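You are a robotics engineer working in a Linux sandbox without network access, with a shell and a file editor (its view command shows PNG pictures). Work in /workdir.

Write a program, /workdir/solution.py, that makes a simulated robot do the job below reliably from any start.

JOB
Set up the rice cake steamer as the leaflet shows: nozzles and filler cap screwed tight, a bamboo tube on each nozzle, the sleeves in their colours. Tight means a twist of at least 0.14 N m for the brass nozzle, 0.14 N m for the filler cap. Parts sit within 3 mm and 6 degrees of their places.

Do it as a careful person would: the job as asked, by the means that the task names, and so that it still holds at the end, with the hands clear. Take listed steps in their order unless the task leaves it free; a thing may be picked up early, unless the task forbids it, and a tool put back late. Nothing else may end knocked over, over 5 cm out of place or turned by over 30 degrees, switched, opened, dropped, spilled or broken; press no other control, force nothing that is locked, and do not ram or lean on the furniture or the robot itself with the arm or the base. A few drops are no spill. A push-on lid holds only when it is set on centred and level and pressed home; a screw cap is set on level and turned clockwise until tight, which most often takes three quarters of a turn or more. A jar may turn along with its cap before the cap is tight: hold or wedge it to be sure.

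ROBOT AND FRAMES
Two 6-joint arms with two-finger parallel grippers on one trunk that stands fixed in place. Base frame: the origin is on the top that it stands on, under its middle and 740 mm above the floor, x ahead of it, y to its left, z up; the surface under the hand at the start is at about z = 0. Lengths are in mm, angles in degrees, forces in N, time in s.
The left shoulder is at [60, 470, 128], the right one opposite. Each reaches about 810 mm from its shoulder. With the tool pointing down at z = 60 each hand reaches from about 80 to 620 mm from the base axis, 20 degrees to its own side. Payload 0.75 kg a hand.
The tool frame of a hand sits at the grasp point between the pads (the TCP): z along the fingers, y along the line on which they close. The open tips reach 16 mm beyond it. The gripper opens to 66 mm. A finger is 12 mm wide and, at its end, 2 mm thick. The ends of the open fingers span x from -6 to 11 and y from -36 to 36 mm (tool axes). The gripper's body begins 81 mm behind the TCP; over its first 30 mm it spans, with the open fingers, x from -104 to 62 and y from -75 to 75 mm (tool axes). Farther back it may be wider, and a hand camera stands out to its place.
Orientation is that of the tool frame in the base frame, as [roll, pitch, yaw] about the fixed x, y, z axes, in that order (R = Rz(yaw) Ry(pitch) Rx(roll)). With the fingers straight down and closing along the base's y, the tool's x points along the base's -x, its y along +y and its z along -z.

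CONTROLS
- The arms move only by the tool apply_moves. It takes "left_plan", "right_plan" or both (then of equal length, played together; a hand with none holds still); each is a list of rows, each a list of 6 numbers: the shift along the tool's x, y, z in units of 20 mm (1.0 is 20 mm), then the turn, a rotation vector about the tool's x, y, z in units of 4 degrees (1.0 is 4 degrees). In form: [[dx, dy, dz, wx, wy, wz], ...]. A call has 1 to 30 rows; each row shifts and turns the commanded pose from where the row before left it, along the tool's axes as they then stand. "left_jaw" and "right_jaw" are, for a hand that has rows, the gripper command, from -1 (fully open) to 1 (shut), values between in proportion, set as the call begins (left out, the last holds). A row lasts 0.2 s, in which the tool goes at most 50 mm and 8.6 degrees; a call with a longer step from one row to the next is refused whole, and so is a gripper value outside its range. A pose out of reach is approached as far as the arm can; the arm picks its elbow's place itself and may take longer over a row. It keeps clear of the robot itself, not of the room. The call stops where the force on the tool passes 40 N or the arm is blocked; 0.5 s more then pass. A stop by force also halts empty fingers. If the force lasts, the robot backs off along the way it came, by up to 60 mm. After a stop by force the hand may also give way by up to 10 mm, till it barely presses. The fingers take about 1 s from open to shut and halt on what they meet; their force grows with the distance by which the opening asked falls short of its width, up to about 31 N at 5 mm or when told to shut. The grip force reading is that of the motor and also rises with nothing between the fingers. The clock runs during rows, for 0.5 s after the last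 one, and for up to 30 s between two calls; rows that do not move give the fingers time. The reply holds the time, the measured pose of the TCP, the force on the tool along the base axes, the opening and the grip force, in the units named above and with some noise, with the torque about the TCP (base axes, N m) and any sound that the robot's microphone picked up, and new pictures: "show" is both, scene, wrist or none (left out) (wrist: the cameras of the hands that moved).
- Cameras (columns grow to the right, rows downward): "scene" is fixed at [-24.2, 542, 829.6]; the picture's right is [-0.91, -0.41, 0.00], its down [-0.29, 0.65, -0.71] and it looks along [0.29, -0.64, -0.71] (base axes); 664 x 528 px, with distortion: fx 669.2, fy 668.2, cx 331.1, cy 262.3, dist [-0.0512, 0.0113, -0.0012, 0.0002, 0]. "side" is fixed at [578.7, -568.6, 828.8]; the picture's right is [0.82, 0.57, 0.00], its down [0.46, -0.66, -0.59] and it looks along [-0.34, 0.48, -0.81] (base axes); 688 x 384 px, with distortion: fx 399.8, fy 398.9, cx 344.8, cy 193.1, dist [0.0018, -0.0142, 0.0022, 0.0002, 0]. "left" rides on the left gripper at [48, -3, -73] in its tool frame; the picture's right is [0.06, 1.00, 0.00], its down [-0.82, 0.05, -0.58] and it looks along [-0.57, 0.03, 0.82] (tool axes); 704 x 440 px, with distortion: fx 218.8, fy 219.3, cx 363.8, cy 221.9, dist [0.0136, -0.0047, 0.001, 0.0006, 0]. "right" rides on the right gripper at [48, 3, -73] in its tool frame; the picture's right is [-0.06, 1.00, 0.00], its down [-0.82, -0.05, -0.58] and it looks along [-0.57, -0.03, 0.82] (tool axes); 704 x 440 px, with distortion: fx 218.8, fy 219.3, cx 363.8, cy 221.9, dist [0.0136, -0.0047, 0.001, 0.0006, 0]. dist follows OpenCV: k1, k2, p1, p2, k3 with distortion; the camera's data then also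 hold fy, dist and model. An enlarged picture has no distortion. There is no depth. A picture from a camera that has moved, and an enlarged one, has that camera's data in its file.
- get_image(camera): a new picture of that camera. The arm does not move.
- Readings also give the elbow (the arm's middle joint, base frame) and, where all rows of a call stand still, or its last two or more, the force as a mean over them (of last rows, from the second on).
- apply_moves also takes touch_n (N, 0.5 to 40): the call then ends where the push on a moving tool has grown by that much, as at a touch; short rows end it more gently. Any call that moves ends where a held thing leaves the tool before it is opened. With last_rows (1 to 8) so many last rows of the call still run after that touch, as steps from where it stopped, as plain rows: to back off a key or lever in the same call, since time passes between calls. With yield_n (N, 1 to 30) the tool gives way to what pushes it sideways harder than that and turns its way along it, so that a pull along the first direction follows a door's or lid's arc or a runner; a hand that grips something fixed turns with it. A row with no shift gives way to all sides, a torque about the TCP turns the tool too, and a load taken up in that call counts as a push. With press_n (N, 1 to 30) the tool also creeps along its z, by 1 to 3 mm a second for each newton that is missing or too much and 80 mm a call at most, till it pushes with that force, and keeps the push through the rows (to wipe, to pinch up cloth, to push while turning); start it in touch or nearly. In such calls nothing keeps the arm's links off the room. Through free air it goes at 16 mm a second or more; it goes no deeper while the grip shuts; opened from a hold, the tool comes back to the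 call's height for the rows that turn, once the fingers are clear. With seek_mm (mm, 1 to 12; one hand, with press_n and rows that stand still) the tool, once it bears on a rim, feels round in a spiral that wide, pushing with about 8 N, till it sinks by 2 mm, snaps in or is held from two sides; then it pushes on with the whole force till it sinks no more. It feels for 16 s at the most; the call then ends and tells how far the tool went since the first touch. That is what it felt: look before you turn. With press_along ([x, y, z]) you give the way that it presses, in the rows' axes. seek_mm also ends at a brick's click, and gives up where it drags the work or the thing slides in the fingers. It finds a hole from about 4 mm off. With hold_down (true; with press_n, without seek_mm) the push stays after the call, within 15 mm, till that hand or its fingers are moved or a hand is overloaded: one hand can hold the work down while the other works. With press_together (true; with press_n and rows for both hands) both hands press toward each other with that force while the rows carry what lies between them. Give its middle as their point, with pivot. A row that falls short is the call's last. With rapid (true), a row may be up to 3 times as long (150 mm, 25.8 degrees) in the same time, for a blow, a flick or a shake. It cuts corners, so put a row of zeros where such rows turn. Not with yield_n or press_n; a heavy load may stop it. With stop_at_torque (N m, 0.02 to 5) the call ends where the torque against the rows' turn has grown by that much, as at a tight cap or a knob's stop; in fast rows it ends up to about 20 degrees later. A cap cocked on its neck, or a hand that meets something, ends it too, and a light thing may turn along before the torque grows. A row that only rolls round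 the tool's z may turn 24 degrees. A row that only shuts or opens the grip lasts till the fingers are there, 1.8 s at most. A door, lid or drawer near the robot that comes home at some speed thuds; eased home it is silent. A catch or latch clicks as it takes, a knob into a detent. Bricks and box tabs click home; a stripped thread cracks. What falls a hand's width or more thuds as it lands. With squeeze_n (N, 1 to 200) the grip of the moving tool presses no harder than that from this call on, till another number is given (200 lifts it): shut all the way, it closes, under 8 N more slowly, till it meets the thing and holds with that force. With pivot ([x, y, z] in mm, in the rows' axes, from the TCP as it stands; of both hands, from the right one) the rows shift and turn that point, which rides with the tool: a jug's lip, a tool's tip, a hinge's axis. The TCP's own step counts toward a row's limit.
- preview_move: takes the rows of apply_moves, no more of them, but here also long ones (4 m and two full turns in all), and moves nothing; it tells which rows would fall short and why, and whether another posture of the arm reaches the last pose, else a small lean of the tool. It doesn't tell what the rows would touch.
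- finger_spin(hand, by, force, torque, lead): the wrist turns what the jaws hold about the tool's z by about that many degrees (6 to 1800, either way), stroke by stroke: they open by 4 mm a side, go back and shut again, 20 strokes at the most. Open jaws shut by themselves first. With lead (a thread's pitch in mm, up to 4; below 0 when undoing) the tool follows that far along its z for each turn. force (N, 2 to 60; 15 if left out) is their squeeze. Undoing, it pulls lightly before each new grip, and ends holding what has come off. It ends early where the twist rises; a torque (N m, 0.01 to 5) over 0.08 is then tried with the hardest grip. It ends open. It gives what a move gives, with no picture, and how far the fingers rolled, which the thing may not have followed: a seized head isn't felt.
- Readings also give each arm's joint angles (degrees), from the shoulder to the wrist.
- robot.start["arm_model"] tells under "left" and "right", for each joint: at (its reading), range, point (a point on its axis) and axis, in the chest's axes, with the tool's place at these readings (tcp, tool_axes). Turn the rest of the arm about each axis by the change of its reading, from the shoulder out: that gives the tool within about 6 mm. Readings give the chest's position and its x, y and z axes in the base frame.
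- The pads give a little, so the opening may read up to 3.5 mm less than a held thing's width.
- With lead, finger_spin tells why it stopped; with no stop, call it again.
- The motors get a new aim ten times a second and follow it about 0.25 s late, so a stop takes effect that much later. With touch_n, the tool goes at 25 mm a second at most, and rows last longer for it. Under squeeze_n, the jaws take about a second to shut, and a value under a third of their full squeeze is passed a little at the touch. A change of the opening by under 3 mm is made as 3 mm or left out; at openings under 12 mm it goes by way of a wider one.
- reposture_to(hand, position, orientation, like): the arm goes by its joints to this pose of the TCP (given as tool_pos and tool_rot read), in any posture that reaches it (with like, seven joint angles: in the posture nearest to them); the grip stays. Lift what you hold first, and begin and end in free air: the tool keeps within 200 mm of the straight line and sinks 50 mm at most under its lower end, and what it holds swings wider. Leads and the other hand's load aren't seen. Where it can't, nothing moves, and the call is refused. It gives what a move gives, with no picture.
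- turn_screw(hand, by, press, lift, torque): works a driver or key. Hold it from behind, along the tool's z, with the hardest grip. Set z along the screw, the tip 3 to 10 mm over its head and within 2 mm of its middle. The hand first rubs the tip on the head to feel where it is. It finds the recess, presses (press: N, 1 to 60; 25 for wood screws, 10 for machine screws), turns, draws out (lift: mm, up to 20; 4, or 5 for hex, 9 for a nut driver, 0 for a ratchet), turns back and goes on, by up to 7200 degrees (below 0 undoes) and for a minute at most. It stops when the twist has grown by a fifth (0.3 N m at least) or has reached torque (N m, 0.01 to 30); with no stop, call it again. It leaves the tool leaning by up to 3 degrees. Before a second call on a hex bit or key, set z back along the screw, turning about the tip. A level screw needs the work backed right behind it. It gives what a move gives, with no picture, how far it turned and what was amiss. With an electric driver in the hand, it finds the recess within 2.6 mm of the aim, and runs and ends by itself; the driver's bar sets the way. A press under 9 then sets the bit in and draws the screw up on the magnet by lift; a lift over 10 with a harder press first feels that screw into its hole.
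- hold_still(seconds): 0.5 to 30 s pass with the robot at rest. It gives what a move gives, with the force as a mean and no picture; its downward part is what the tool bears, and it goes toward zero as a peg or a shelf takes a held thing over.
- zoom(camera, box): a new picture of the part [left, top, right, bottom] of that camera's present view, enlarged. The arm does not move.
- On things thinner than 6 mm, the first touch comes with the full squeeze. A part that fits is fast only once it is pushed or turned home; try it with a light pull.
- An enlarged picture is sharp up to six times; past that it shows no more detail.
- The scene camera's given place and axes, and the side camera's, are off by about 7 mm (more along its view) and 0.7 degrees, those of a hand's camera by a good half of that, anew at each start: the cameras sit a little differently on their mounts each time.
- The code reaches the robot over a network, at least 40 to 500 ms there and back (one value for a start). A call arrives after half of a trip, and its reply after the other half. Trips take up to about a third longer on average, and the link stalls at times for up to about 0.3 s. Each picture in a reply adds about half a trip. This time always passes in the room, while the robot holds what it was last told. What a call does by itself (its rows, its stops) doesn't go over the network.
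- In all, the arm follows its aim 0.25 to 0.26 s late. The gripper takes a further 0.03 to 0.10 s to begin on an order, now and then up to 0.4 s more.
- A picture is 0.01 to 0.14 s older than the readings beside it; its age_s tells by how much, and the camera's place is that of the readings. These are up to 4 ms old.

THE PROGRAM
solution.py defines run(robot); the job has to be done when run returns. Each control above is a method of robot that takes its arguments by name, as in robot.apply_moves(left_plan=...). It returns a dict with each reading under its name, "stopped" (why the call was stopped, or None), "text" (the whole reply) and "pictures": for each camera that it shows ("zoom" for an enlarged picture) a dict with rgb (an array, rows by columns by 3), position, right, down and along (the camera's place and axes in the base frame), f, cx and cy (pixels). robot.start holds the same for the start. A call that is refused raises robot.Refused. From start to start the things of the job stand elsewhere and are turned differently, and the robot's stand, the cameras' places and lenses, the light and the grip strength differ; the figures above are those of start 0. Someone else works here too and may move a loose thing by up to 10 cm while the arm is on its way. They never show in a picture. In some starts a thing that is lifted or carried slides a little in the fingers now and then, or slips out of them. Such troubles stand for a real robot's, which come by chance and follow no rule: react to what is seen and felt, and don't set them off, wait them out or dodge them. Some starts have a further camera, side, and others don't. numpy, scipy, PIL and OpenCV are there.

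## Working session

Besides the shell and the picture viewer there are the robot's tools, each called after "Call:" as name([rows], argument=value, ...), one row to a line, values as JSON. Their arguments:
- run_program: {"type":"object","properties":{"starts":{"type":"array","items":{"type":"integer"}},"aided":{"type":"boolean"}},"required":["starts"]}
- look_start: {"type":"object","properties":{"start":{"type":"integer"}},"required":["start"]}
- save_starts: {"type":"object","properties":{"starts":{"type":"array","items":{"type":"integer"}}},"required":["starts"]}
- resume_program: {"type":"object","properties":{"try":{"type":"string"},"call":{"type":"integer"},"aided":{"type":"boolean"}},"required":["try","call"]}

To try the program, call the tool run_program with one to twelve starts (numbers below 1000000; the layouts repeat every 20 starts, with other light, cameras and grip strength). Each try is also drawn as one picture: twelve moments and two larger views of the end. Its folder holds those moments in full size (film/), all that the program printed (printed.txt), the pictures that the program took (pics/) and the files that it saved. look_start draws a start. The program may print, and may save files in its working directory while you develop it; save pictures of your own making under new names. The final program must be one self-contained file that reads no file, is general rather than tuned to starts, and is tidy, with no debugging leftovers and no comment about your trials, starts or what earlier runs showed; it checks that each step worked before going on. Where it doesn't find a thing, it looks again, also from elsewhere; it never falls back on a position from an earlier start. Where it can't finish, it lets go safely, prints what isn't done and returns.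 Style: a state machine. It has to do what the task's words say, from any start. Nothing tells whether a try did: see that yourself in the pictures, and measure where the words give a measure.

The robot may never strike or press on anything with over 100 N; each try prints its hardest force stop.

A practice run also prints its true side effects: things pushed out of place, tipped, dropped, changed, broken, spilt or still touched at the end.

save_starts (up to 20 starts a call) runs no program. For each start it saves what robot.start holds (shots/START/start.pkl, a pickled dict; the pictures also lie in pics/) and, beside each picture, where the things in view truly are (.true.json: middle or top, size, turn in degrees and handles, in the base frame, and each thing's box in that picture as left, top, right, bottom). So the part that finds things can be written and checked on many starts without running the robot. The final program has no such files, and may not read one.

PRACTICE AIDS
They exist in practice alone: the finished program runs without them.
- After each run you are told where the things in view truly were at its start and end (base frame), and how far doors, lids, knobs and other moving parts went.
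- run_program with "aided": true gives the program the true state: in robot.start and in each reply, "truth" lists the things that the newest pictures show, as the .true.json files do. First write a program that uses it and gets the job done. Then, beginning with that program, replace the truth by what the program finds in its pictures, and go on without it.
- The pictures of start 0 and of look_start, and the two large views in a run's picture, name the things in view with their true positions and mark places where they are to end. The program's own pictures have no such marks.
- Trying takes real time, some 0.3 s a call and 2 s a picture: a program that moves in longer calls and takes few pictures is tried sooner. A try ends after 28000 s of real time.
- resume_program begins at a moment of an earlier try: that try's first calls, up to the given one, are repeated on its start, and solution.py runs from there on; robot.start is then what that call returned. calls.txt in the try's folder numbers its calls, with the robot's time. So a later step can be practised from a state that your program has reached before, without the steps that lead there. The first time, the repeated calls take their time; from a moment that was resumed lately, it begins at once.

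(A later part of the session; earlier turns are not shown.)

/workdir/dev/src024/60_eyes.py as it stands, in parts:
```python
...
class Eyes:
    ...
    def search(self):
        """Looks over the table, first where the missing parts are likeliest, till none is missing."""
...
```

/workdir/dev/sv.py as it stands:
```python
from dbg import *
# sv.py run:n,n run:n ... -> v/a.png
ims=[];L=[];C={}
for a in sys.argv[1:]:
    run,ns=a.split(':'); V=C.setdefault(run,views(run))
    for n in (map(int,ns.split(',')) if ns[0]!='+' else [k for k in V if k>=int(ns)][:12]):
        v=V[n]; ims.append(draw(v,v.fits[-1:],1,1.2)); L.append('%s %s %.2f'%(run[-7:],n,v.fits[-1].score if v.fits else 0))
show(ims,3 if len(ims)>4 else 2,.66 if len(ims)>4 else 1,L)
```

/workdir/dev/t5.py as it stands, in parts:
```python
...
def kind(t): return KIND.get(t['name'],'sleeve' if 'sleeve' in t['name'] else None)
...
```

```bash
cd /workdir && for s in 300 303; do n=$(grep -n "SETBACK" runs/024_start$s/log.txt | head -1 | cut -d: -f1); echo "== $s"; sed -n "$((n-14)),$((n+32))p" runs/024_start$s/log.txt | grep -E "fit|SETB|MISF|> (insp|take|push|straight)|travel" | cut -c1-170; done
```

```text
== 300
 > inspect #530 t977 right tube
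  travel r [ 395.1 -183.2  253.5] F[11.  8.  5.] tw0.01 o66.0 [ 34.  10.  72.  14.  90. -66.]
   fit #532 0.90 n284 rot [-0.  -0.1  0. ] d [-0.3  0.6 -0.3] at [ 351.8 -114.4   -0.3] tilt 0.1 | steamer boil [-1. -1.  7.] tilt 0
  fit #532 0.90 n105 rot [-0.5  2.4 -0. ] d [4.4 0.2 0.9] at [ 403.1 -122.4   94.2] tilt 2.3 | bamboo tube [-0. -0. -0.] tilt 2
  fit #532 0.47 n107 rot [-1.2  0.4 -0. ] d [ 1.   1.8 -2.8] at [ 403.5 -122.2   93.4] tilt 1.3 | bamboo tube [ 1. -1.  1.] tilt 2
 MISFIT the tube 1 0.79 off [2.2 0.  0.9] tilt 2.4
 SETBACK the tube is not home #532 t979
> take_hold #532 t979
 > inspect #532 t979 right tube
  travel r [ 392.1 -182.8  253.4] F[7. 5. 0.] tw-0.01 o66.0 [ 34.  10.  72.  14.  90. -66.]
   fit #534 0.91 n291 rot [-0.  -0.1  0.1] d [ 0.2 -0.2 -0.2] at [ 352.  -114.6   -0.2] tilt 0.1 | steamer boil [-1. -0.  7.] tilt 0
  fit #534 0.47 n105 rot [-1.   0.4 -0. ] d [ 0.9  1.6 -0.5] at [ 403.6 -122.    92.9] tilt 1.1 | bamboo tube [ 1. -1.  1.] tilt 2
  fit #534 0.45 n107 rot [-1.2  0.4 -0. ] d [ 0.9  1.7 -2.8] at [ 403.6 -122.3   93.6] tilt 1.3 | bamboo tube [ 1. -1.  0.] tilt 2
  fit #534 0.39 n105 rot [ 0.2  0.4 -0. ] d [ 0.8 -0.4 -0.1] at [ 403.5 -121.8   99.2] tilt 0.3 | bamboo tube [ 1. -0. -5.] tilt 2
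  fit #534 0.34 n108 rot [0.2 0.  0. ] d [ 0.1 -0.3 -0.2] at [ 403.5 -121.8  102.1] tilt 0.2 | bamboo tube [ 2. -0. -8.] tilt 2
  fit #534 0.32 n110 rot [ 0.3 -0.3  0. ] d [-0.5 -0.5  0.3] at [ 403.5 -121.7  105.6] tilt 0.5 | bamboo tube [  2.  -0. -12.] tilt 2
  fit #534 0.25 n111 rot [ 0.2 -0.1  0. ] d [-0.3 -0.3  0.2] at [ 403.4 -121.7  108.5] tilt 0.3 | bamboo tube [  2.  -0. -15.] tilt 2
  fit #534 0.34 n113 rot [-0.5 -0.2 -0. ] d [-0.3  0.9  0.2] at [ 403.5 -122.   111.6] tilt 0.7 | bamboo tube [  2.  -1. -18.] tilt 2
  fit #534 0.31 n116 rot [0.8 0.  0. ] d [ 0.2 -1.5 -0.5] at [ 403.5 -121.7  113.8] tilt 0.8 | bamboo tube [  2.   0. -20.] tilt 2
  SETBACK the tube is not on the boiler #534 t981
== 303
 > inspect #465 t686 right tube
  travel r [210.6 -87.6 259.1] F[ 4. 10.  5.] tw0.02 o66.0 [70. -5. 89. -2. 74. 10.]
   fit #467 0.80 n303 rot [ 0.1 -0.  -0.6] d [ 0.4  0.  -1.4] at [241.6   1.4  -1.4] tilt 0.1 | steamer boil [1. 2. 8.] tilt 0
   fit #467 0.80 n303 rot [ 0.1 -0.  -0.6] d [ 0.4  0.  -1.5] at [241.6   1.5  -1.5] tilt 0.1 | steamer boil [1. 2. 8.] tilt 0
  fit #467 0.41 n105 rot [-0.4  0.2  0. ] d [ 0.4  0.6 -0.9] at [250.3 -50.3  91.1] tilt 0.4 | bamboo tube [3. 1. 3.] tilt 2
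  fit #467 0.42 n109 rot [-0.5 -0.1 -0. ] d [ 0.   0.4 -1.3] at [250.5 -50.7  93.6] tilt 0.5 | bamboo tube [3. 1. 0.] tilt 2
  fit #467 0.41 n110 rot [-0.5  0.1  0. ] d [ 0.1  1.  -1.5] at [250.1 -50.1  96.4] tilt 0.4 | bamboo tube [ 3.  1. -2.] tilt 2
  fit #467 0.40 n112 rot [-0.4  0.   0. ] d [ 0.2  0.5 -0.7] at [250.4 -50.4 100.2] tilt 0.3 | bamboo tube [ 3.  1. -6.] tilt 2
  fit #467 0.29 n114 rot [0.4 0.  0. ] d [ 0.3 -0.7  0.4] at [250.5 -50.2 104.3] tilt 0.4 | bamboo tube [  2.   2. -10.] tilt 2
  fit #467 0.30 n116 rot [0.5 0.5 0. ] d [ 0.6 -1.  -0.5] at [250.  -50.1 106.5] tilt 0.8 | bamboo tube [  3.   2. -12.] tilt 2
  fit #467 0.36 n116 rot [-0.1 -0.2 -0. ] d [-0.1  0.1 -1. ] at [250.4 -50.3 108.9] tilt 0.2 | bamboo tube [  3.   1. -15.] tilt 2
  fit #467 0.31 n118 rot [-0.3  0.6  0. ] d [0.7 0.6 0.8] at [249.9 -50.  113.7] tilt 0.6 | bamboo tube [  3.   1. -20.] tilt 2
  SETBACK the tube is not on the boiler #467 t687
  travel r [ 166.3 -250.   320.7] F[2. 6. 6.] tw-0.00 o66.0 [ 66. -23.  92.   0. 104.  21.]
   fit #469 0.73 n33 rot [-0. -0.  0.] d [-20.2  14.8  -0.1] at [293.8 158.8   1.9] tilt 0.0 | nozzle tray [-53.  84. -50.] tilt 0
   fit #469 0.71 n22 rot [-0. -0. -0.] d [  9.3 -20.6   0.2] at [371.3 171.4   2.2] tilt 0.0 | nozzle tray [-130.   72.  -50.] tilt 0
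   fit #469 0.68 n31 rot [-0. -0.  0.] d [-16.9 -22.9   0.1] at [297.1 169.1   2.1] tilt 0.0 | nozzle tray [-56.  74. -50.] tilt 0
   fit #469 0.67 n25 rot [-0. -0.  0.] d [-6.6  8.4  0.1] at [259.4 152.4   2.1] tilt 0.0 | nozzle tray [-18.  91. -50.] tilt 0
   fit #469 0.65 n28 rot [ 0. -0. -0.] d [-8.2 -1.9 -0.1] at [353.8 142.1   1.9] tilt 0.0 | brass nozzle [-93. -90.  39.] tilt 0
   fit #469 0.61 n21 rot [-0. -0. -0.] d [-3.  18.4  0.1] at [263.  162.4   2.1] tilt 0.0 | nozzle tray [-22.  81. -50.] tilt 0
   fit #469 0.58 n19 rot [-0. -0. -0.] d [ 13.  -12.9   0. ] at [375.  179.1   2. ] tilt 0.0 | nozzle tray [-134.   64.  -50.] tilt 0
   fit #469 0.57 n27 rot [-0. -0. -0.] d [-4.7  6.6 -0. ] at [309.3 198.6   2. ] tilt 0.0 | nozzle tray [-68.  44. -50.] tilt 0
   fit #469 0.46 n67 rot [ 0.  0. -0.] d [10.5 13.3  0.1] at [ 228.5 -226.6    2.1] tilt 0.0 | red rattan s [ 27.  14. -33.] tilt 0
   fit #470 0.28 n116 rot [-0. -0.  0.] d [ 2.4 -8.6 -0. ] at [373.7 162.8   2.1] tilt 0.0 | brass nozzle [-113. -111.   39.] tilt 0
  travel r [159.4 -66.4 318.3] F[ -3. -12. -11.] tw0.05 o66.0 [ 77.  14.  50.  -1. 110.  31.]
   fit #472 0.54 n31 rot [ 0.  0. -0.] d [-14.7  12.4   0.1] at [395.2 204.4   2.1] tilt 0.0 | nozzle tray [-154.   39.  -50.] tilt 0
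   fit #472 0.51 n68 rot [-0.  0.  0.] d [11.4  1.8  0. ] at [373.4   1.8   2. ] tilt 0.0 | brass nozzle [-78.  -3.  39.] tilt 0
   fit #472 0.48 n68 rot [-0. -0. -0.] d [21.1  6.  -0.2] at [383.2   6.    1.8] tilt 0.0 | brass nozzle [-88.  -7.  39.] tilt 0
   fit #472 0.47 n68 rot [-0. -0.  0.] d [ 3.8 -6.6 -0.1] at [365.8  41.4   1.9] tilt 0.0 | brass nozzle [-71. -42.  39.] tilt 0
  travel r [ 247.3 -405.5  309.5] F[5. 2. 7.] tw-0.02 o66.0 [ 20. -27.  98.   0. 109.   0.]
  travel l [167.1  58.8 316.5] F[ -3.  14. -12.] tw-0.02 o65.6 [-77.  16.  49.   2. 111. -30.]
   fit #475 0.53 n26 rot [-0. -0. -0.] d [-21.5  10.6  -0.1] at [  52.6 -229.4    1.9] tilt 0.0 | green rattan [  3.  -5. -37.] tilt 0
```

```bash
cd /workdir && n=$(grep -n "> pull_boiler" runs/024_start307/log.txt | head -1 | cut -d: -f1); sed -n "$n,$((n+75))p" runs/024_start307/log.txt | grep -v "0\.[345][0-9] n" | cut -c1-175; grep -c "> pull_boiler" runs/024_start307/log.txt; grep -E "^> " runs/024_start307/log.txt | awk '{print $2}' | uniq -c | head -30 | tr '\n' ' '
```

```text
> pull_boiler #52 t97
 > approach #52 t97 right stud
  travel r [392.8  -3.  139. ] F[-12. -18.  -6.] tw0.01 o26.0 [55. 43. 38. -1. 91.  7.]
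  glide r [394.3  -3.6  99.6] F[14. 21.  2.] tw0.01 o26.0 miss [-1.3  0.7 -3.4] rot [-0.1  0.3 -0. ] 
  glide r [396.3  -4.1 103.8] F[12. 18.  1.] tw-0.02 o26.0 miss [0.7 0.2 0.8] rot [ 0.  -0.4 -0.1] 
  > follow #55 t106 right stud
   fit #56 0.75 n36 rot [ 0.  0. -0.] d [ 0.4 -0.4  0.1] at [396.   -4.7   0.1] tilt 0.0 | steamer boil [-14. -49.   0.] tilt 0
  glide r [396.1  -3.9  91.4] F[ -7. -11.  -2.] tw-0.00 o26.0 miss [ 0.1  0.8 -0.1] rot [ 0.   0.1 -0.1] 
  glide r [397.6  -6.1  83.4] F[14. 19.  3.] tw-0.02 o26.0 miss [ 1.6 -1.4 -1.1] rot [-0.1  0.4 -0.1] 
  glide r [396.9  -5.3  84.3] F[15. 20.  2.] tw0.01 o26.0 miss [ 0.8 -0.6 -0.2] rot [ 0.2 -0.   0. ] 
  > grasp #59 t112 right stud
   jaws 0 r [395.8  -4.4  84.2] F[14. 20.  0.] tw0.02 o11.1
 > tow #60 t114 right
  glide r [385.3 -12.4  83.7] F[17. 27.  1.] tw0.06 o11.1 miss [-0.2  6.3 -0.5] rot [ 0.9 -0.7  0.8] 
  glide r [373.  -25.8  83.6] F[13. 22.  1.] tw0.08 o11.1 miss [-4.2  4.8 -0.6] rot [0.1 0.1 0.7] 
  SETBACK the right arm stopped in row 3 (right hand): the held thing left the tool; the commanded pose is now the measured one #63 t120
KEPT k063_recover call 63
> recover #63 t120
 > get_clear #63 t120 left
  > withdraw #63 t120 left
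 > get_clear #63 t120 right
  jaws 26.0 r [372.5 -33.5  83.8] F[-2. -4. -3.] tw0.04 o26.0
  > withdraw #65 t122 right
   glide r [371.4 -35.   90.4] F[ 1.  1. -6.] tw0.01 o26.0 miss [-1.1 -1.4 -5.4] rot [-0.4  0.2 -0.1] 
KEPT k066_choose call 66
> choose #66 t124
> find_boiler #66 t124
 > find_boiler #66 t124
  travel r [ 247.9 -189.8  368.5] F[5. 7. 8.] tw-0.03 o65.9 [ 51. -11.  75.   9.  99. -25.]
  fit #68 0.93 n46 rot [-0.9 -0.8 -0. ] d [ -9.1  -3.4 -12.7] at [380.  -64.6 -12.7] tilt 1.2 | steamer boil [-13.  -9.  19.] tilt 0
  fit #68 0.77 n48 rot [ 0.1 -2.   0. ] d [-16.9  -8.1  -6.9] at [373.8 -68.   -6.8] tilt 2.0 | steamer boil [-6. -5. 13.] tilt 0
  fit #68 0.61 n39 rot [-0.6 -0.7  0. ] d [18.1 -9.2  2.3] at [359.1 122.    2.3] tilt 1.0 | brass nozzle [ 13.  34. -19.] tilt 0
  fit #69 0.90 n112 rot [1.  0.7 0. ] d [ 0.7  2.8 -4.5] at [379.8 -60.5 -17.2] tilt 0.2 | steamer boil [-14. -12.  24.] tilt 0
  fit #69 0.98 n135 rot [ 0.1  0.1 -1.2] d [ -9.  -12.6  17. ] at [370.6 -72.9  -0.2] tilt 0.2 | steamer boil [-5.  0.  1.] tilt 0
  fit #69 0.97 n247 rot [0.1 0.1 0. ] d [-0.  -0.   0.1] at [370.5 -72.9  -0.1] tilt 0.2 | steamer boil [-4.  0.  7.] tilt 0
  fit #69 0.71 n247 rot [0.4 0.2 0.1] d [ 0.5  0.5 -0.8] at [370.5 -72.9  -0.2] tilt 0.2 | steamer boil [-4.  0.  7.] tilt 0
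KEPT k069_choose call 69
> choose #69 t126
> fetch #69 t126
 > approach #69 t126 left cap
  travel r [ 250.7 -395.5  304.7] F[7. 2. 5.] tw0.01 o65.9 [ 20. -27.  98.   0. 109.   0.]
  travel l [427.9 226.   75.4] F[1. 0. 4.] tw-0.06 o51.9 [-29.  10. 110. -16.  42.  46.]
  > sight #71 t135 left cap
   fit #72 0.80 n166 rot [-0. -0.  0.] d [0.4 0.6 0.5] at [429.3 224.5   4.5] tilt 0.0 | filler cap [-2. -0. -0.] tilt 0
  glide l [432.4 222.9  38.6] F[ 1. -1.  4.] tw-0.08 o51.9 miss [ 3.1 -1.6  0.6] rot [ 0.  -0.1 -0. ] 
  glide l [429.3 225.   35.5] F[10. -4. -3.] tw-0.09 o51.9 miss [ 0.   0.5 -2.5] rot [0.2 0.  0.1] 
  glide l [427.8 224.2  39.3] F[ 1. -2. -7.] tw-0.05 o51.9 miss [-1.5 -0.2  1.3] rot [-0.   0.  -0.5] 
  > sight #75 t141 left cap
   fit #76 0.87 n208 rot [0.1 0.  0. ] d [-0.   0.2  0. ] at [429.3 224.7   4.5] tilt 0.1 | filler cap [-2. -1. -0.] tilt 0
  glide l [429.8 222.8  25.5] F[ 1. -1.  4.] tw-0.04 o51.9 miss [ 0.5 -1.9  2. ] rot [-0.2  0.1 -0.1] 
  glide l [428.9 224.   16.7] F[ 1. -2.  5.] tw-0.08 o51.9 miss [-0.3 -0.7  0.1] rot [-0.2  0.  -0.1] 
  > grasp #78 t145 left cap
   jaws 0 l [429.3 224.9  15.8] F[-2.  1.  4.] tw-0.04 o36.4
 > lift #79 t147 left
  glide l [428.3 225.5  17.7] F[ 3. -2. -7.] tw0.02 o36.4 miss [-1.1  0.5 -2.1] rot [ 0.1  0.  -0.2] 
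  glide l [429.7 224.8  25.8] F[ 1. -1. -7.] tw0.04 o36.4 miss [ 0.4 -0.1 -0.1] rot [ 0.1 -0.3 -0.5] 
  glide l [429.1 225.8  33.9] F[ 3. -2. -6.] tw-0.09 o36.4 miss [-0.3  0.8  0. ] rot [0.1 0.1 0.4] 
> put_aside #83 t153
 > hover #83 t153 left
  travel l [426.9 225.8  56.8] F[ 0. -1. -7.] tw0.02 o36.4 [-29.  10. 111. -17.  41.  46.]
  > sight_held #84 t154 left
   fit #85 0.94 n128 rot [-0.5 -0.4  0. ] d [ 0.7 -1.  -0.5] at [428.3 224.7  45.2] tilt 0.7 | filler cap [-3.  0.  0.] tilt 1
 > put_down #85 t154 left
  glide l [427.4 226.7  39.6] F[ 1. -1.  5.] tw-0.08 o36.4 miss [-1.2  0.8  1.2] rot [0.2 0.5 0.2] 
  > sight_held #86 t157 left
   fit #87 0.93 n128 rot [ 0.  -0.1 -0. ] d [-0.  0.  0.] at [428.4 225.5  27.9] tilt 0.6 | filler cap [-3.  1. -1.] tilt 1
  glide l [429.6 225.1  22.7] F[ 1. -0.  5.] tw-0.08 o36.4 miss [ 1.1 -0.8  0.4] rot [-0.  -0.2 -0.3] 
  glide l [429.3 225.2  18.2] F[ 2. -1.  5.] tw-0.05 o36.4 miss [ 1.  -0.8  1.9] rot [-0.2 -0.5 -0.3] 
  glide l [428.6 225.7  15.5] F[-9.  6. 13.] tw-0.01 o36.4 miss [ 0.1 -0.2 -0.9] rot [ 0.1  0.2 -0.3] f7
  jaws 52.0 l [428.7 227.2  13.6] F[ 4. -3. -6.] tw0.06 o52.4
  > withdraw #92 t165 left
   glide l [428.3 227.2  21. ] F[ 1. -0. -7.] tw0.05 o52.4 miss [-0.5  0.  -0.6] rot [-0.   0.2  0.1] 
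   glide l [429.1 227.   37.6] F[ 4. -2. -6.] tw0.08 o52.4 miss [ 0.3 -0.2 -0. ] rot [-0.1  0.2 -0.1] 
KEPT k094_choose call 94
1
      1 get_bearings       1 choose       1 find_parts       1 choose       1 pull_boiler       1 recover       1 choose       1 find_boiler       1 choose       1 fetch       1 put_aside       1 choose       1 fetch       1 put_aside       1 choose       1 fetch       1 put_aside       1 choose       1 fetch       1 put_aside       1 choose       1 fetch       1 put_aside       1 choose       1 fetch       1 put_aside       1 choose       1 fetch       1 put_aside       1 choose 
```

```bash
cd /workdir && n=$(grep -n "SETBACK" runs/024_start312/log.txt | head -1 | cut -d: -f1); sed -n "$((n-26)),$((n+12))p" runs/024_start312/log.txt | cut -c1-175
```

```text
   fit #191 0.94 n218 rot [ 0.   0.  -0.2] d [ 0.6 -0.5  0. ] at [320.9  76.    0. ] tilt 0.0 | steamer boil [ 1. -6.  6.] tilt 0
  fit #191 0.89 n79 rot [ 0.2 -0.1 -0. ] d [ 0.2 -0.1 -0.6] at [321.8  23.8  77.2] tilt 0.3 | brass nozzle [ 0. -6.  1.] tilt 0
  fit #191 0.89 n79 rot [-0.4 -0.3 -0. ] d [-0.1  0.2 -3.2] at [321.7  23.7  77.6] tilt 0.4 | brass nozzle [ 0. -6.  0.] tilt 0
 MISFIT the nozzle 1 0.08 off [-0.1  0.  -0.2] tilt 0.5
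KEPT k191_choose call 191
> choose #191 t326
> fetch #191 t326
 > approach #191 t326 left nozzle
  travel l [385.  260.6  90.8] F[ 0. -1.  2.] tw-0.04 o45.6 [-34.   9. 103.  -1.  65.  -0.]
  > sight #192 t329 left nozzle
   fit #193 0.80 n197 rot [0. 0. 0.] d [-1.7 -1.4  0.8] at [381.2 260.6   1.9] tilt 0.0 | brass nozzle [ 5. -7.  2.] tilt 0
  glide l [379.4 260.5  51.9] F[0. 0. 3.] tw-0.03 o45.6 miss [-1.8 -0.1 -0.6] rot [-0.   0.6 -0.4] 
  > sight #194 t332 left nozzle
   fit #195 0.87 n312 rot [ 0.   0.2 -0. ] d [0.  0.2 0.6] at [381.1 260.9   2.6] tilt 0.2 | brass nozzle [ 5. -7.  1.] tilt 0
  glide l [379.8 261.1  18.4] F[-0.  1.  5.] tw0.03 o45.6 miss [-1.3  0.2 -1.7] rot [0.4 0.2 0.2] 
  glide l [381.5 260.2  14. ] F[ 1. -1.  4.] tw-0.08 o45.6 miss [ 0.4 -0.7  0.9] rot [-0.  -0.   0.2] 
  > grasp #197 t335 left nozzle
   jaws 0 l [381.4 260.9  13. ] F[ 0. -1.  6.] tw-0.06 o31.3
 > lift #198 t336 left
  glide l [382.5 260.7  16.6] F[ 1. -1. -8.] tw-0.01 o31.3 miss [ 1.2 -0.2 -0.5] rot [-0.  -0.4 -0.3] 
  glide l [379.3 262.6  20.5] F[ 2. -1. -8.] tw-0.05 o31.3 miss [-2.1  1.8 -2.5] rot [0.4 0.4 0.1] 
  glide l [380.1 261.5  29.5] F[ 2. -1. -8.] tw-0.03 o31.3 miss [-1.4  0.6 -1.5] rot [0.2 0.4 0.2] 
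KEPT k202_set_on call 202
MOVE the nozzle 0 left cost 0.9 1.9 lean 0
> set_on #202 t342
 > hover #202 t342 left
  SETBACK the left arm stopped in row 24 (left hand): the held thing left the tool; the commanded pose is now the measured one #203 t348
KEPT k203_recover call 203
> recover #203 t348
 > get_clear #203 t348 left
  jaws 0 l [371.   63.  150.4] F[ 5. -6.  2.] tw-0.01 o0.0
  jaws 46.0 l [371.2  63.  151.1] F[ 1. -3.  2.] tw0.02 o45.6
  > withdraw #206 t351 left
 > get_clear #206 t351 right
  > withdraw #206 t351 right
KEPT k206_choose call 206
> choose #206 t351
> find_parts #206 t351
 > search #206 t351
```

```bash
cd /workdir && for s in 302 305 310; do for n in $(grep -n "SETBACK.*slid" runs/024_start$s/log.txt | cut -d: -f1); do echo "== $s $n"; sed -n "$((n-13)),$((n+26))p" runs/024_start$s/log.txt | grep -E "fit|SETB|MOVE|^> |jaws" | cut -c1-150; done; done
```

```text
== 302 604
   jaws 0 r [ 213.4 -267.8   48.9] F[-2. -1.  4.] tw-0.07 o29.2
MOVE the tube 0 right cost 1.2 0.4 lean 32
> set_on #332 t564
   fit #334 0.77 n87 rot [-1.4  0.3 -0. ] d [ 1.3  5.3 -2.9] at [277.7 109.7 157. ] tilt 2.5 | bamboo tube [0. 1. 3.] tilt 0
   fit #334 0.89 n81 rot [-4.7  1.3 -0. ] d [ 2.7 10.3 -0.7] at [278.1 112.1 159. ] tilt 0.9 | bamboo tube [-0.  0.  1.] tilt 0
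  SETBACK the tube slid in the fingers #334 t568
> recover #334 t568
  jaws 0 r [276.6 108.  204. ] F[ -6. -16.  -7.] tw-0.03 o29.6
> choose #335 t570
MOVE the tube 0 right cost 1.2 0.4 lean 32
> set_on #335 t570
   fit #337 0.89 n83 rot [ 0.  -0.1  0. ] d [-0.2 -0.3  0.2] at [280.9 109.2 150.2] tilt 1.5 | bamboo tube [-0.  0.  1.] tilt 0
  fit #338 0.90 n139 rot [-0.   0.1 -0.2] d [ 0.  -0.4 -0.4] at [263.6  57.9  -0.4] tilt 0.1 | steamer boil [0. 0. 7.] tilt 0
  fit #339 0.84 n259 rot [-0.  0.  0.] d [-0.2  0.2 -0.2] at [277.7 108.2  77. ] tilt 0.1 | brass nozzle [0. 1. 1.] tilt 0
   fit #341 0.92 n81 rot [ 0.5 -0.4 -0. ] d [-0.8 -1.6  1. ] at [277.3 107.7 128.1] tilt 0.3 | bamboo tube [ 1.  2. -0.] tilt 1
== 305 938
MOVE the tube 2 right cost 0.3 0.4 lean 8
> set_on #565 t905
   fit #567 0.39 n51 rot [-0.3  0.1 -0. ] d [-1.1 -2.3 -1.4] at [ 332.2 -119.6  162.6] tilt 1.0 | bamboo tube [ -5.  -0. -13.] tilt 1
   fit #567 0.54 n85 rot [ 4.4 -2.5  0. ] d [-4.3 -6.6 -1.3] at [ 331.9 -118.8  155.4] tilt 0.7 | bamboo tube [-5. -1. -5.] tilt 1
   fit #567 0.88 n107 rot [-0.2 -0.5  0. ] d [-0.9 -0.2  0.3] at [ 333.7 -117.5  150.3] tilt 1.2 | bamboo tube [-6. -2. -0.] tilt 1
  SETBACK the tube slid in the fingers #567 t907
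> recover #567 t907
  jaws 0 r [ 334.  -116.1  208. ] F[ -7. -10.  -6.] tw0.00 o29.7
> choose #568 t910
MOVE the tube 2 right cost 0.3 0.4 lean 8
> set_on #568 t910
   fit #570 0.87 n83 rot [ 0.2 -0.2  0. ] d [-0.3 -0.4  0.4] at [ 332.2 -113.1  165.1] tilt 0.4 | bamboo tube [-6. -3. -1.] tilt 0
  fit #571 0.88 n161 rot [ 0. -0. -0.] d [-0.2  0.3  0.3] at [321.1 -62.7   0.3] tilt 0.0 | steamer boil [-6. -3.  6.] tilt 0
  fit #572 0.77 n220 rot [-0.  0.  0.] d [-0.1  0.3 -0.2] at [ 334.  -113.    78.2] tilt 0.0 | brass nozzle [-6. -3. -0.] tilt 0
   fit #574 0.85 n85 rot [-0.  0. -0.] d [ 0.   0.  -0.1] at [ 334.  -111.6  128. ] tilt 0.3 | bamboo tube [-6. -3. -1.] tilt 0
== 310 698
MOVE the tube 1 right cost 1.1 1.0 lean 16
> set_on #397 t623
   fit #399 0.22 n50 rot [-0.4  0.  -0. ] d [-0.1 -0.4 -0. ] at [283.2  -4.1 163.7] tilt 1.0 | bamboo tube [ -4.  -6. -40.] tilt 16
   fit #399 0.55 n61 rot [ 4.5 -0.1  0. ] d [-0.2 -8.6  5.1] at [283.2 -12.  161.4] tilt 6.1 | bamboo tube [ -4.  -3. -37.] tilt 16
   fit #399 0.56 n161 rot [-3.3 -0.1  0. ] d [0.3 7.6 1.2] at [283.3 -23.8 142.8] tilt 21.9 | bamboo tube [ -5.  -6. -15.] tilt 16
  SETBACK the tube slid in the fingers #399 t628
> recover #399 t628
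  jaws 0 r [283.9  -2.  207.2] F[ -5. -10.  -4.] tw-0.04 o29.3
> choose #400 t630
MOVE the tube 1 right cost 1.1 1.0 lean 16
> set_on #400 t630
   fit #402 0.31 n156 rot [ 0.9 -0.4 -0. ] d [-0.8 -1.8 -1.7] at [284.3  -0.7 156.8] tilt 0.3 | bamboo tube [ -4.  -0. -14.] tilt 6
   fit #402 0.95 n139 rot [ 0.9 -0.7 -0.1] d [-1.2 -2.4 -7.8] at [286.3   4.9 144. ] tilt 5.4 | bamboo tube [-5. -1. -1.] tilt 6
  SETBACK the tube slid in the fingers #402 t632
> recover #402 t632
  jaws 0 r [283.4  -4.6 226.4] F[ 6. 11.  2.] tw-0.04 o29.3
== 310 716
  jaws 0 r [283.9  -2.  207.2] F[ -5. -10.  -4.] tw-0.04 o29.3
> choose #400 t630
MOVE the tube 1 right cost 1.1 1.0 lean 16
> set_on #400 t630
   fit #402 0.31 n156 rot [ 0.9 -0.4 -0. ] d [-0.8 -1.8 -1.7] at [284.3  -0.7 156.8] tilt 0.3 | bamboo tube [ -4.  -0. -14.] tilt 6
   fit #402 0.95 n139 rot [ 0.9 -0.7 -0.1] d [-1.2 -2.4 -7.8] at [286.3   4.9 144. ] tilt 5.4 | bamboo tube [-5. -1. -1.] tilt 6
  SETBACK the tube slid in the fingers #402 t632
> recover #402 t632
  jaws 0 r [283.4  -4.6 226.4] F[ 6. 11.  2.] tw-0.04 o29.3
> choose #403 t634
MOVE the tube 1 right cost 1.1 1.0 lean 16
> set_on #403 t634
   fit #405 0.93 n142 rot [-0. -0. -0.] d [-0.  0. -0.] at [284.6  -3.  166.6] tilt 0.5 | bamboo tube [-4. -1. -1.] tilt 1
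  fit #406 0.93 n163 rot [-0.   0.1  0.3] d [ 0.2 -0.6  0.7] at [232.   -1.    0.7] tilt 0.1 | steamer boil [-5. -1.  6.] tilt 0
  fit #407 0.82 n180 rot [-0. -0.  0.] d [-0.6  0.3 -0.2] at [283.7  -1.7  77.9] tilt 0.1 | brass nozzle [-5. -1. -0.] tilt 0
   fit #409 0.93 n142 rot [-0.  0.  0.] d [ 0.  0. -0.] at [283.1  -0.9 129.3] tilt 0.4 | bamboo tube [-4. -0. -0.] tilt 0
```

```bash
cd /workdir && python3 - <<'E'
import re,glob,numpy as np
for f in sorted(glob.glob('runs/024_*/log.txt')):
    L=open(f).read().split('\n'); kind=''; out=[]
    for i,l in enumerate(L):
        m=re.search(r'> screw .* (\w+)$',l)
        if m: kind=m.group(1); strokes=0
        if '> regrip' in l: strokes+=1
        if '> tighten' in l or (l.strip().startswith('roll 3.0') and not L[i-1].strip().startswith(('roll 3.0','roll 1.5'))):
            tw=[]; j=i+('tighten' in l)
            while j<len(L) and L[j].strip().startswith(('roll 3.0','roll 1.5')):
                tw.append(int(round(100*float(re.search(r'tw(-?[\d.]+)',L[j]).group(1))))); j+=1
            out.append('%s%d:%s(%d)'%(kind[0],strokes,','.join(map(str,tw[-4:])),len(tw)))
    print(f[14:17],' '.join(out))
E
n=$(grep -n "SETBACK" runs/024_start309/log.txt | head -1 | cut -d: -f1); sed -n "$((n-6)),$((n))p" runs/024_start309/log.txt | cut -c1-160;  n=$(grep -n "SETBACK the red" runs/024_start302/log.txt | head -1 | cut -d: -f1); sed -n "$((n-5)),$((n+12))p" runs/024_start302/log.txt | cut -c1-160
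```

```text
300 c3:14,31,40(3) n2:2,5,3(3) n4:27,61(2) n4:20,29,27(3) n4:25,26,28,28(7)
301 c3:23,23,29,28(5) n4:26,25,32,40(6) n5:23,29,27,28(6) n4:24,28,31(3)
302 c3:16,31,32(3) n4:37,57(2) n4:22,30,27,28(4) n4:11,28,36(3)
303 c3:25,27,29,33(4) n4:10,13,30,32(12) n4:25,42,60(3) n4:12,28,26,27(4)
305 c3:26,24,30,32(6) n4:14,25,38,55(4) n4:14,30,28(3) n4:14,41,46(3)
306 c3:24,25,40,49(8) n4:17,27,29,31(4) n4:16,29,27,32(4) n4:17,28,27(3)
307 
308 c3:25,29,36(3) n4:14,28,30(3) n4:23,26,31,29(5) n4:16,33,31(3)
309 c3:16,27,32,29(4) n4:22,28,30(3) n4:14,27,36,30(4) n4:12,30,33(3)
310 c3:27,27,33,40(6) n5:19,8,7,23(7) n5:37,62(2) n4:36,60(2) n4:27,61(2)
311 c4:11,28,28(3) n4:39,45(2) n4:27,29(2) n4:13,31,35(3)
312 c3:23,32,24,30(7) n4:19,27,29(3)
 > inspect #187 t288 left nozzle
  travel l [164.4   1.9 223.5] F[  2. -14.   4.] tw-0.01 o65.9 [-83.  13.  72.  15.  84. -44.]
  > sight_boiler #188 t290 left
   fit #189 0.14 n245 rot [-0.  -0.   0.2] d [-0.2 -0.8  0.3] at [213.  -18.9   0.3] tilt 0.0 | steamer boil [-11.   3.   6.] tilt 0
   fit #189 0.31 n250 rot [-0.  -0.  -0.5] d [ 10.2 -12.1   0.1] at [223.3 -30.2   0.1] tilt 0.0 | steamer boil [-21.  14.   6.] tilt 0
   fit #189 0.35 n252 rot [-0.   0.   0.5] d [  2.3 -11.8   1.8] at [215.3 -29.8   1.8] tilt 0.0 | steamer boil [-13.  14.   5.] tilt 0
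   SETBACK the boiler is not where it was #189 t290
 > approach #524 t813 left sleeve:red
  travel r [ 245.9 -407.   308.8] F[6. 3. 5.] tw-0.03 o65.6 [ 20. -27.  98.   0. 109.   0.]
  travel l [ 309.8 -155.4   87.8] F[-4. 16.  0.] tw-0.06 o54.7 [-72.  45.  52.  21.  49. -43.]
  > sight #526 t822 left sleeve:red
   fit #527 0.27 n108 rot [ 0. -0.  0.] d [-16.7 -17.2   0. ] at [ 293.6 -176.3    3.6] tilt 0.0 | bamboo tray [ 20. -21. -15.] tilt 0
   SETBACK the red sleeve is not where it was #527 t822
KEPT k527_recover call 527
> recover #527 t822
 > get_clear #527 t822 left
  > withdraw #527 t822 left
   glide l [ 311.3 -156.    94.3] F[ 2. -9. -5.] tw0.02 o54.7 miss [ 1.5 -0.6 -1.5] rot [-0.3  0.1  0.3] 
   glide l [ 310.9 -155.1  134.1] F[ 2. -3. -5.] tw-0.00 o54.7 miss [ 1.1  0.3 -1.7] rot [-0.1 -0.1  0.3] 
 > get_clear #529 t827 right
  > withdraw #529 t827 right
KEPT k529_choose call 529
> choose #529 t827
> find_parts #529 t827
 > search #529 t827
```

```bash
cd /workdir/dev && grep -A60 "> search #529" ../runs/024_start302/log.txt | grep -E "red rat|MOVE" | head -5 | cut -c1-150; python3 sv.py 024_start309:189 024_start302:527 024_start310:399 024_start303:467
```

```text
   fit #532 0.67 n47 rot [-0. -0.  0.] d [ 10.6 -13.7  -0.1] at [ 228.6 -205.7    1.9] tilt 0.0 | red rattan s [2. 4. 2.] tilt 0
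   fit #534 0.94 n43 rot [ 0. -0. -0.] d [10.3 -9.8 -0.2] at [ 228.3 -201.8    1.8] tilt 0.0 | red rattan s [ 3. -0.  2.] tilt 0
   fit #534 0.49 n43 rot [-0. -0. -0.] d [21.6  1.3  0.1] at [ 239.6 -190.8    2.1] tilt 0.0 | red rattan s [ -9. -11.   2.] tilt 0
   fit #534 0.48 n41 rot [ 0. -0.  0.] d [-1.4 21.9  0. ] at [ 216.6 -218.1    2. ] tilt 0.0 | red rattan s [14. 16.  2.] tilt 0
   fit #535 0.95 n150 rot [ 0.2 -0.1  0. ] d [-0.6  0.   1.8] at [ 227.8 -201.6    3.6] tilt 0.2 | red rattan s [ 3. -0.  0.] tilt 0
```

View /workdir/v/a.png

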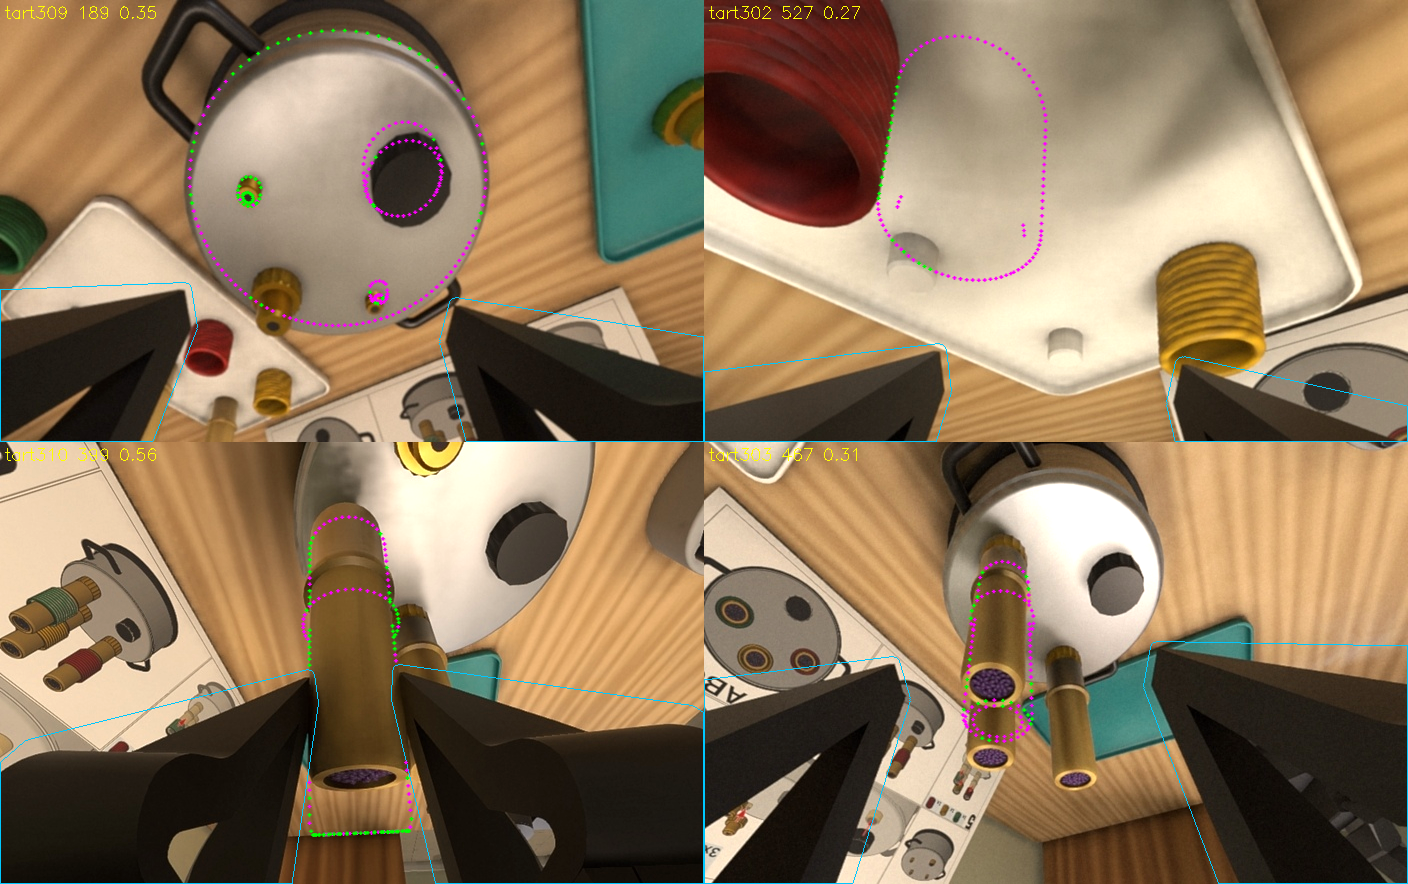

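```bash
cd /workdir && awk '/> calibrate/{c=1} /KEPT/{c=0} c' runs/024_start309/log.txt | grep -E "calibrate|travel|n2[0-9][0-9]|n1[5-9][0-9]|n5[0-9] " | cut -c1-150 | head -50; grep -A3 "> sight_boiler" runs/024_start309/log.txt | grep -E "sight_boiler|boil" | cut -c1-140 | head -40
```

```text
 > calibrate #7 t7 left
  travel r [ 251.9 -397.3  305.5] F[6. 2. 4.] tw-0.06 o65.9 [ 20. -27.  98.   0. 109.   0.]
  travel l [215.2  61.9 235.2] F[-5.  9. -4.] tw0.03 o65.9 [-64.   5.  82. -12.  77.  38.]
  fit #10 0.99 n54 rot [-0. -0.  0.] d [ 3.5 -3.2  0.9] at [ 3.5 -3.2  0.9] tilt 0.0 | steamer boil [198. -13.  37.] tilt 0
  fit #11 0.93 n225 rot [ 0.2  0.  -0. ] d [0.  0.1 0.2] at [206.5  15.1  -8.4] tilt 4.4 | steamer boil [ -4. -28.  15.] tilt 0
  fit #11 0.93 n225 rot [ 0.2  0.  -0. ] d [0.  0.2 0.2] at [206.5  15.1  -8.4] tilt 4.4 | steamer boil [ -4. -28.  15.] tilt 0
  travel l [127.9  56.1 210.4] F[ -1. -11.   3.] tw0.02 o65.9 [-94.  -4. 103.  32.  67. -65.]
  fit #13 0.93 n247 rot [0.2 0.1 0.1] d [-0.2  0.2  0.1] at [222.4 -15.2   1. ] tilt 0.9 | steamer boil [-19.  -0.   5.] tilt 0
  fit #13 0.92 n247 rot [0.2 0.1 0.1] d [-0.2  0.2  0.1] at [222.4 -15.2   1. ] tilt 0.9 | steamer boil [-19.  -0.   5.] tilt 0
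  travel l [222.6 -13.1 260.5] F[ -8.  17. -10.] tw0.03 o65.9 [ -68.   31.   37.   -7.  110. -131.]
  fit #15 0.89 n259 rot [ 0.4 -0.4  0. ] d [ 0.   0.  -0.1] at [216.6 -21.   -0. ] tilt 0.4 | steamer boil [-14.   5.   6.] tilt 0
  fit #15 0.89 n259 rot [ 0.4 -0.4  0. ] d [ 0.   0.  -0.1] at [216.6 -21.   -0. ] tilt 0.4 | steamer boil [-14.   5.   6.] tilt 0
  travel l [172.6 -37.8 192.2] F[-1. 12. -2.] tw-0.03 o65.9 [ -85.   41.   35.   21.  113. -100.]
  fit #17 0.93 n239 rot [0. 0. 0.] d [-0.1  0.   0.1] at [219.6 -19.5  -1. ] tilt 0.0 | steamer boil [-17.   4.   7.] tilt 0
  fit #17 0.93 n239 rot [0. 0. 0.] d [-0.1  0.   0.1] at [219.6 -19.5  -1. ] tilt 0.0 | steamer boil [-17.   4.   7.] tilt 0
  travel l [228.4  -9.1 190.7] F[  7. -18.   5.] tw-0.01 o65.9 [ -68.   26.   58.   -7.   95. -128.]
  fit #19 0.88 n244 rot [ 0.3 -0.2  0. ] d [0.  0.  0.1] at [218.3 -19.4  -0.4] tilt 0.3 | steamer boil [-15.   3.   7.] tilt 0
  fit #19 0.88 n244 rot [ 0.3 -0.2  0. ] d [0.  0.  0.1] at [218.3 -19.4  -0.4] tilt 0.3 | steamer boil [-15.   3.   7.] tilt 0
 > calibrate #19 t28 right
  travel l [263.1 390.7 308.5] F[ 6. -1.  3.] tw-0.03 o65.9 [-20. -27.  98.   0. 109.  -0.]
  travel r [ 233.8 -100.2  236.7] F[-5. -8. -4.] tw0.03 o65.9 [ 58.  -0.  88.  13.  77. -43.]
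  fit #22 0.92 n54 rot [ 0. -0. -0.] d [ 2.7 -0.4  0.6] at [ 2.7 -0.4  0.6] tilt 0.0 | steamer boil [199. -16.  37.] tilt 0
  fit #23 0.92 n246 rot [-0.2  0.   0. ] d [ 0.  -0.1  0.1] at [201.1 -16.    0.1] tilt 0.7 | steamer boil [ 2. -0.  6.] tilt 0
  fit #23 0.92 n246 rot [-0.2  0.   0. ] d [ 0.  -0.1  0.1] at [201.1 -16.    0.1] tilt 0.7 | steamer boil [ 2. -0.  6.] tilt 0
  travel r [145.4 -46.3 179.6] F[-0.  2.  5.] tw-0.02 o65.9 [ 96.   6.  98. -36.  70.  87.]
  fit #25 0.95 n245 rot [-0.  0. -0.] d [ 0.1  0.1 -0.1] at [217.2 -22.7   0.8] tilt 0.9 | steamer boil [-14.   6.   6.] tilt 0
  fit #25 0.95 n245 rot [-0.  0. -0.] d [ 0.1  0.1 -0.1] at [217.2 -22.7   0.8] tilt 0.9 | steamer boil [-14.   6.   6.] tilt 0
  travel r [214.9 -30.1 258.2] F[ -5. -13.  -8.] tw0.04 o65.9 [ 68.  19.  56.   8.  99. 130.]
  fit #27 0.94 n259 rot [-0.3 -0.2 -0. ] d [ 0.  -0.  -0.3] at [211.7 -18.    0.7] tilt 0.3 | steamer boil [-9.  2.  6.] tilt 0
  fit #27 0.94 n259 rot [-0.3 -0.2 -0. ] d [ 0.  -0.  -0.3] at [211.7 -18.    0.7] tilt 0.3 | steamer boil [-9.  2.  6.] tilt 0
  travel r [172.5  10.4 191.7] F[ -1. -21.  -8.] tw0.06 o65.9 [ 85.  40.  37. -18. 114. 119.]
  fit #29 0.95 n234 rot [-0. -0. -0.] d [ 0. -0. -0.] at [213.8 -18.8  -1. ] tilt 0.1 | steamer boil [-11.   3.   7.] tilt 0
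  fit #29 0.95 n234 rot [-0.  -0.1  0. ] d [ 0. -0. -0.] at [213.8 -18.8  -1. ] tilt 0.1 | steamer boil [-11.   3.   7.] tilt 0
  travel r [176.9   9.1 190.1] F[1. 9. 6.] tw0.06 o65.9 [ 85.  40.  38. -18. 114. 119.]
  fit #31 0.95 n235 rot [-0.  -0.1  0. ] d [ 0.  -0.  -0.1] at [214.4 -20.2  -0.7] tilt 0.2 | steamer boil [-11.   4.   7.] tilt 0
  fit #31 0.95 n235 rot [-0.  -0.1  0. ] d [ 0. -0. -0.] at [214.4 -20.2  -0.7] tilt 0.2 | steamer boil [-11.   4.   7.] tilt 0
  travel r [262.7 -71.9 287.4] F[ 3. 17.  8.] tw0.02 o65.9 [ 80.  20.  56. -36. 107.  90.]
  fit #34 0.86 n235 rot [-0.3 -0.1  0.3] d [-0.5  1.1 -1.2] at [ 454.6 -206.    65.4] tilt 60.5 | yellow ratta [-110.    6.  -41.] tilt 0
 > sight_boiler #66 t94 left
  fit #67 0.88 n92 rot [0. 0. 0.] d [-0.3  0.  -0. ] at [212.7 -19.3  -0. ] tilt 0.0 | steamer boil [-10.   3.   6.] tilt 0
  fit #68 0.53 n54 rot [0. 0. 0.] d [-0.2 -0.   0. ] at [206.3  28.5  -0. ] tilt 0.0 | steamer boil [ -3. -44.   1.] tilt 0
  > sight_boiler #116 t168 left
   fit #117 0.92 n216 rot [-0.  -0.1  0.2] d [ 1.1 -0.5 -0.5] at [213.8 -19.5  -0.5] tilt 0.1 | steamer boil [-11.   3.   7.] tilt 0
 > sight_boiler #131 t197 left
  fit #132 0.90 n149 rot [-0.1  0.  -0.4] d [-0.1  0.4 -0.3] at [213.6 -19.1  -0.3] tilt 0.1 | steamer boil [-11.   3.   7.] tilt 0
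  fit #133 0.56 n69 rot [-0.  0. -0.] d [0.1 0.2 0.1] at [220.4 -70.7  -0.2] tilt 0.1 | steamer boil [-17.  55.   1.] tilt 0
  > sight_boiler #188 t290 left
   fit #189 0.14 n245 rot [-0.  -0.   0.2] d [-0.2 -0.8  0.3] at [213.  -18.9   0.3] tilt 0.0 | steamer boil [-11.   3.   6.] tilt 0
   fit #189 0.31 n250 rot [-0.  -0.  -0.5] d [ 10.2 -12.1   0.1] at [223.3 -30.2   0.1] tilt 0.0 | steamer boil [-21.  14.   6.] tilt 0
   fit #189 0.35 n252 rot [-0.   0.   0.5] d [  2.3 -11.8   1.8] at [215.3 -29.8   1.8] tilt 0.0 | steamer boil [-13.  14.   5.] tilt 0
  > sight_boiler #194 t300 right
   fit #195 0.93 n237 rot [ 0.1  0.  -0.1] d [ 0.7 -0.6 -0.4] at [212.8 -19.3  -0.3] tilt 0.1 | steamer boil [-11.   3.   7.] tilt 0
 > sight_boiler #210 t324 left
  fit #211 0.90 n186 rot [-0.  -0.   0.1] d [0.3 0.6 0.3] at [213.1 -18.9   0.3] tilt 0.0 | steamer boil [-11.   3.   6.] tilt 0
  fit #212 0.86 n22 rot [-0. -0. -0.] d [-0.3 -0.3  0. ] at [264.5 -26.3   0.3] tilt 0.0 | steamer boil [-63.  10.   0.] tilt 0
  > sight_boiler #270 t418 left
   fit #271 0.89 n293 rot [-0.2  0.3  1.1] d [-1.8 -1.8  1.3] at [211.7 -18.2   1.3] tilt 0.3 | steamer boil [-9.  3.  5.] tilt 0
 > sight_boiler #285 t442 left
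  fit #286 0.85 n191 rot [-0.1  0.1  0.1] d [ 2.1 -0.1 -0.4] at [214.1 -18.2  -0.4] tilt 0.1 | steamer boil [-11.   3.   7.] tilt 0
  fit #287 0.80 n37 rot [0. 0. 0.] d [ 0.1 -0.1  0. ] at [166.2 -39.   -0.3] tilt 0.1 | steamer boil [37. 24.  1.] tilt 0
  > sight_boiler #337 t526 left
   fit #338 0.81 n298 rot [-0.1  0.2 -1.1] d [-1.  -0.5 -1. ] at [211.5 -16.2  -1. ] tilt 0.2 | steamer boil [-10.   2.   7.] tilt 0
 > sight_boiler #352 t547 right
  fit #353 0.92 n262 rot [ 0.1  0.  -0. ] d [ 1.  -1.2  0.3] at [212.8 -17.2   0.3] tilt 0.1 | steamer boil [-11.   3.   6.] tilt 0
  > sight_boiler #382 t576 right
   fit #383 0.91 n263 rot [ 0. -0. -0.] d [-0.2  0.   0.2] at [212.6 -17.3   0.2] tilt 0.0 | steamer boil [-11.   3.   6.] tilt 0
 > sight_boiler #396 t596 right
  fit #397 0.91 n204 rot [ 0.  0. -0.] d [ 0.4  0.2 -0.1] at [212.9 -17.1  -0.1] tilt 0.1 | steamer boil [-11.   3.   7.] tilt 0
  > sight_boiler #424 t623 right
   fit #425 0.88 n277 rot [ 0.1  0.1 -0. ] d [-1.1 -0.4 -0.8] at [211.8 -17.4  -0.8] tilt 0.1 | steamer boil [-10.   3.   7.] tilt 0
 > sight_boiler #439 t644 right
  fit #440 0.83 n252 rot [ 0. -0. -0.] d [ 1.4  0.3 -0.1] at [213.3 -17.1  -0.1] tilt 0.0 | steamer boil [-11.   3.   6.] tilt 0
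  > sight_boiler #463 t668 right
   fit #464 0.86 n322 rot [-0.1  0.2  0.4] d [-0.5 -1.7 -0.3] at [212.5 -19.   -0.3] tilt 0.2 | steamer boil [-11.   5.   7.] tilt 0
  > sight_boiler #465 t669 right
   fit #466 0.86 n324 rot [-0.   0.1 -0. ] d [-0.1  1.3 -0.3] at [212.5 -17.6  -0.3] tilt 0.1 | steamer boil [-11.   4.   7.] tilt 0
 > sight_boiler #479 t687 right
  fit #480 0.87 n123 rot [ 0.1  0.  -0.5] d [-0.2 -0.2  0.7] at [212.3 -17.7   0.7] tilt 0.1 | steamer boil [-10.   4.   6.] tilt 0
```

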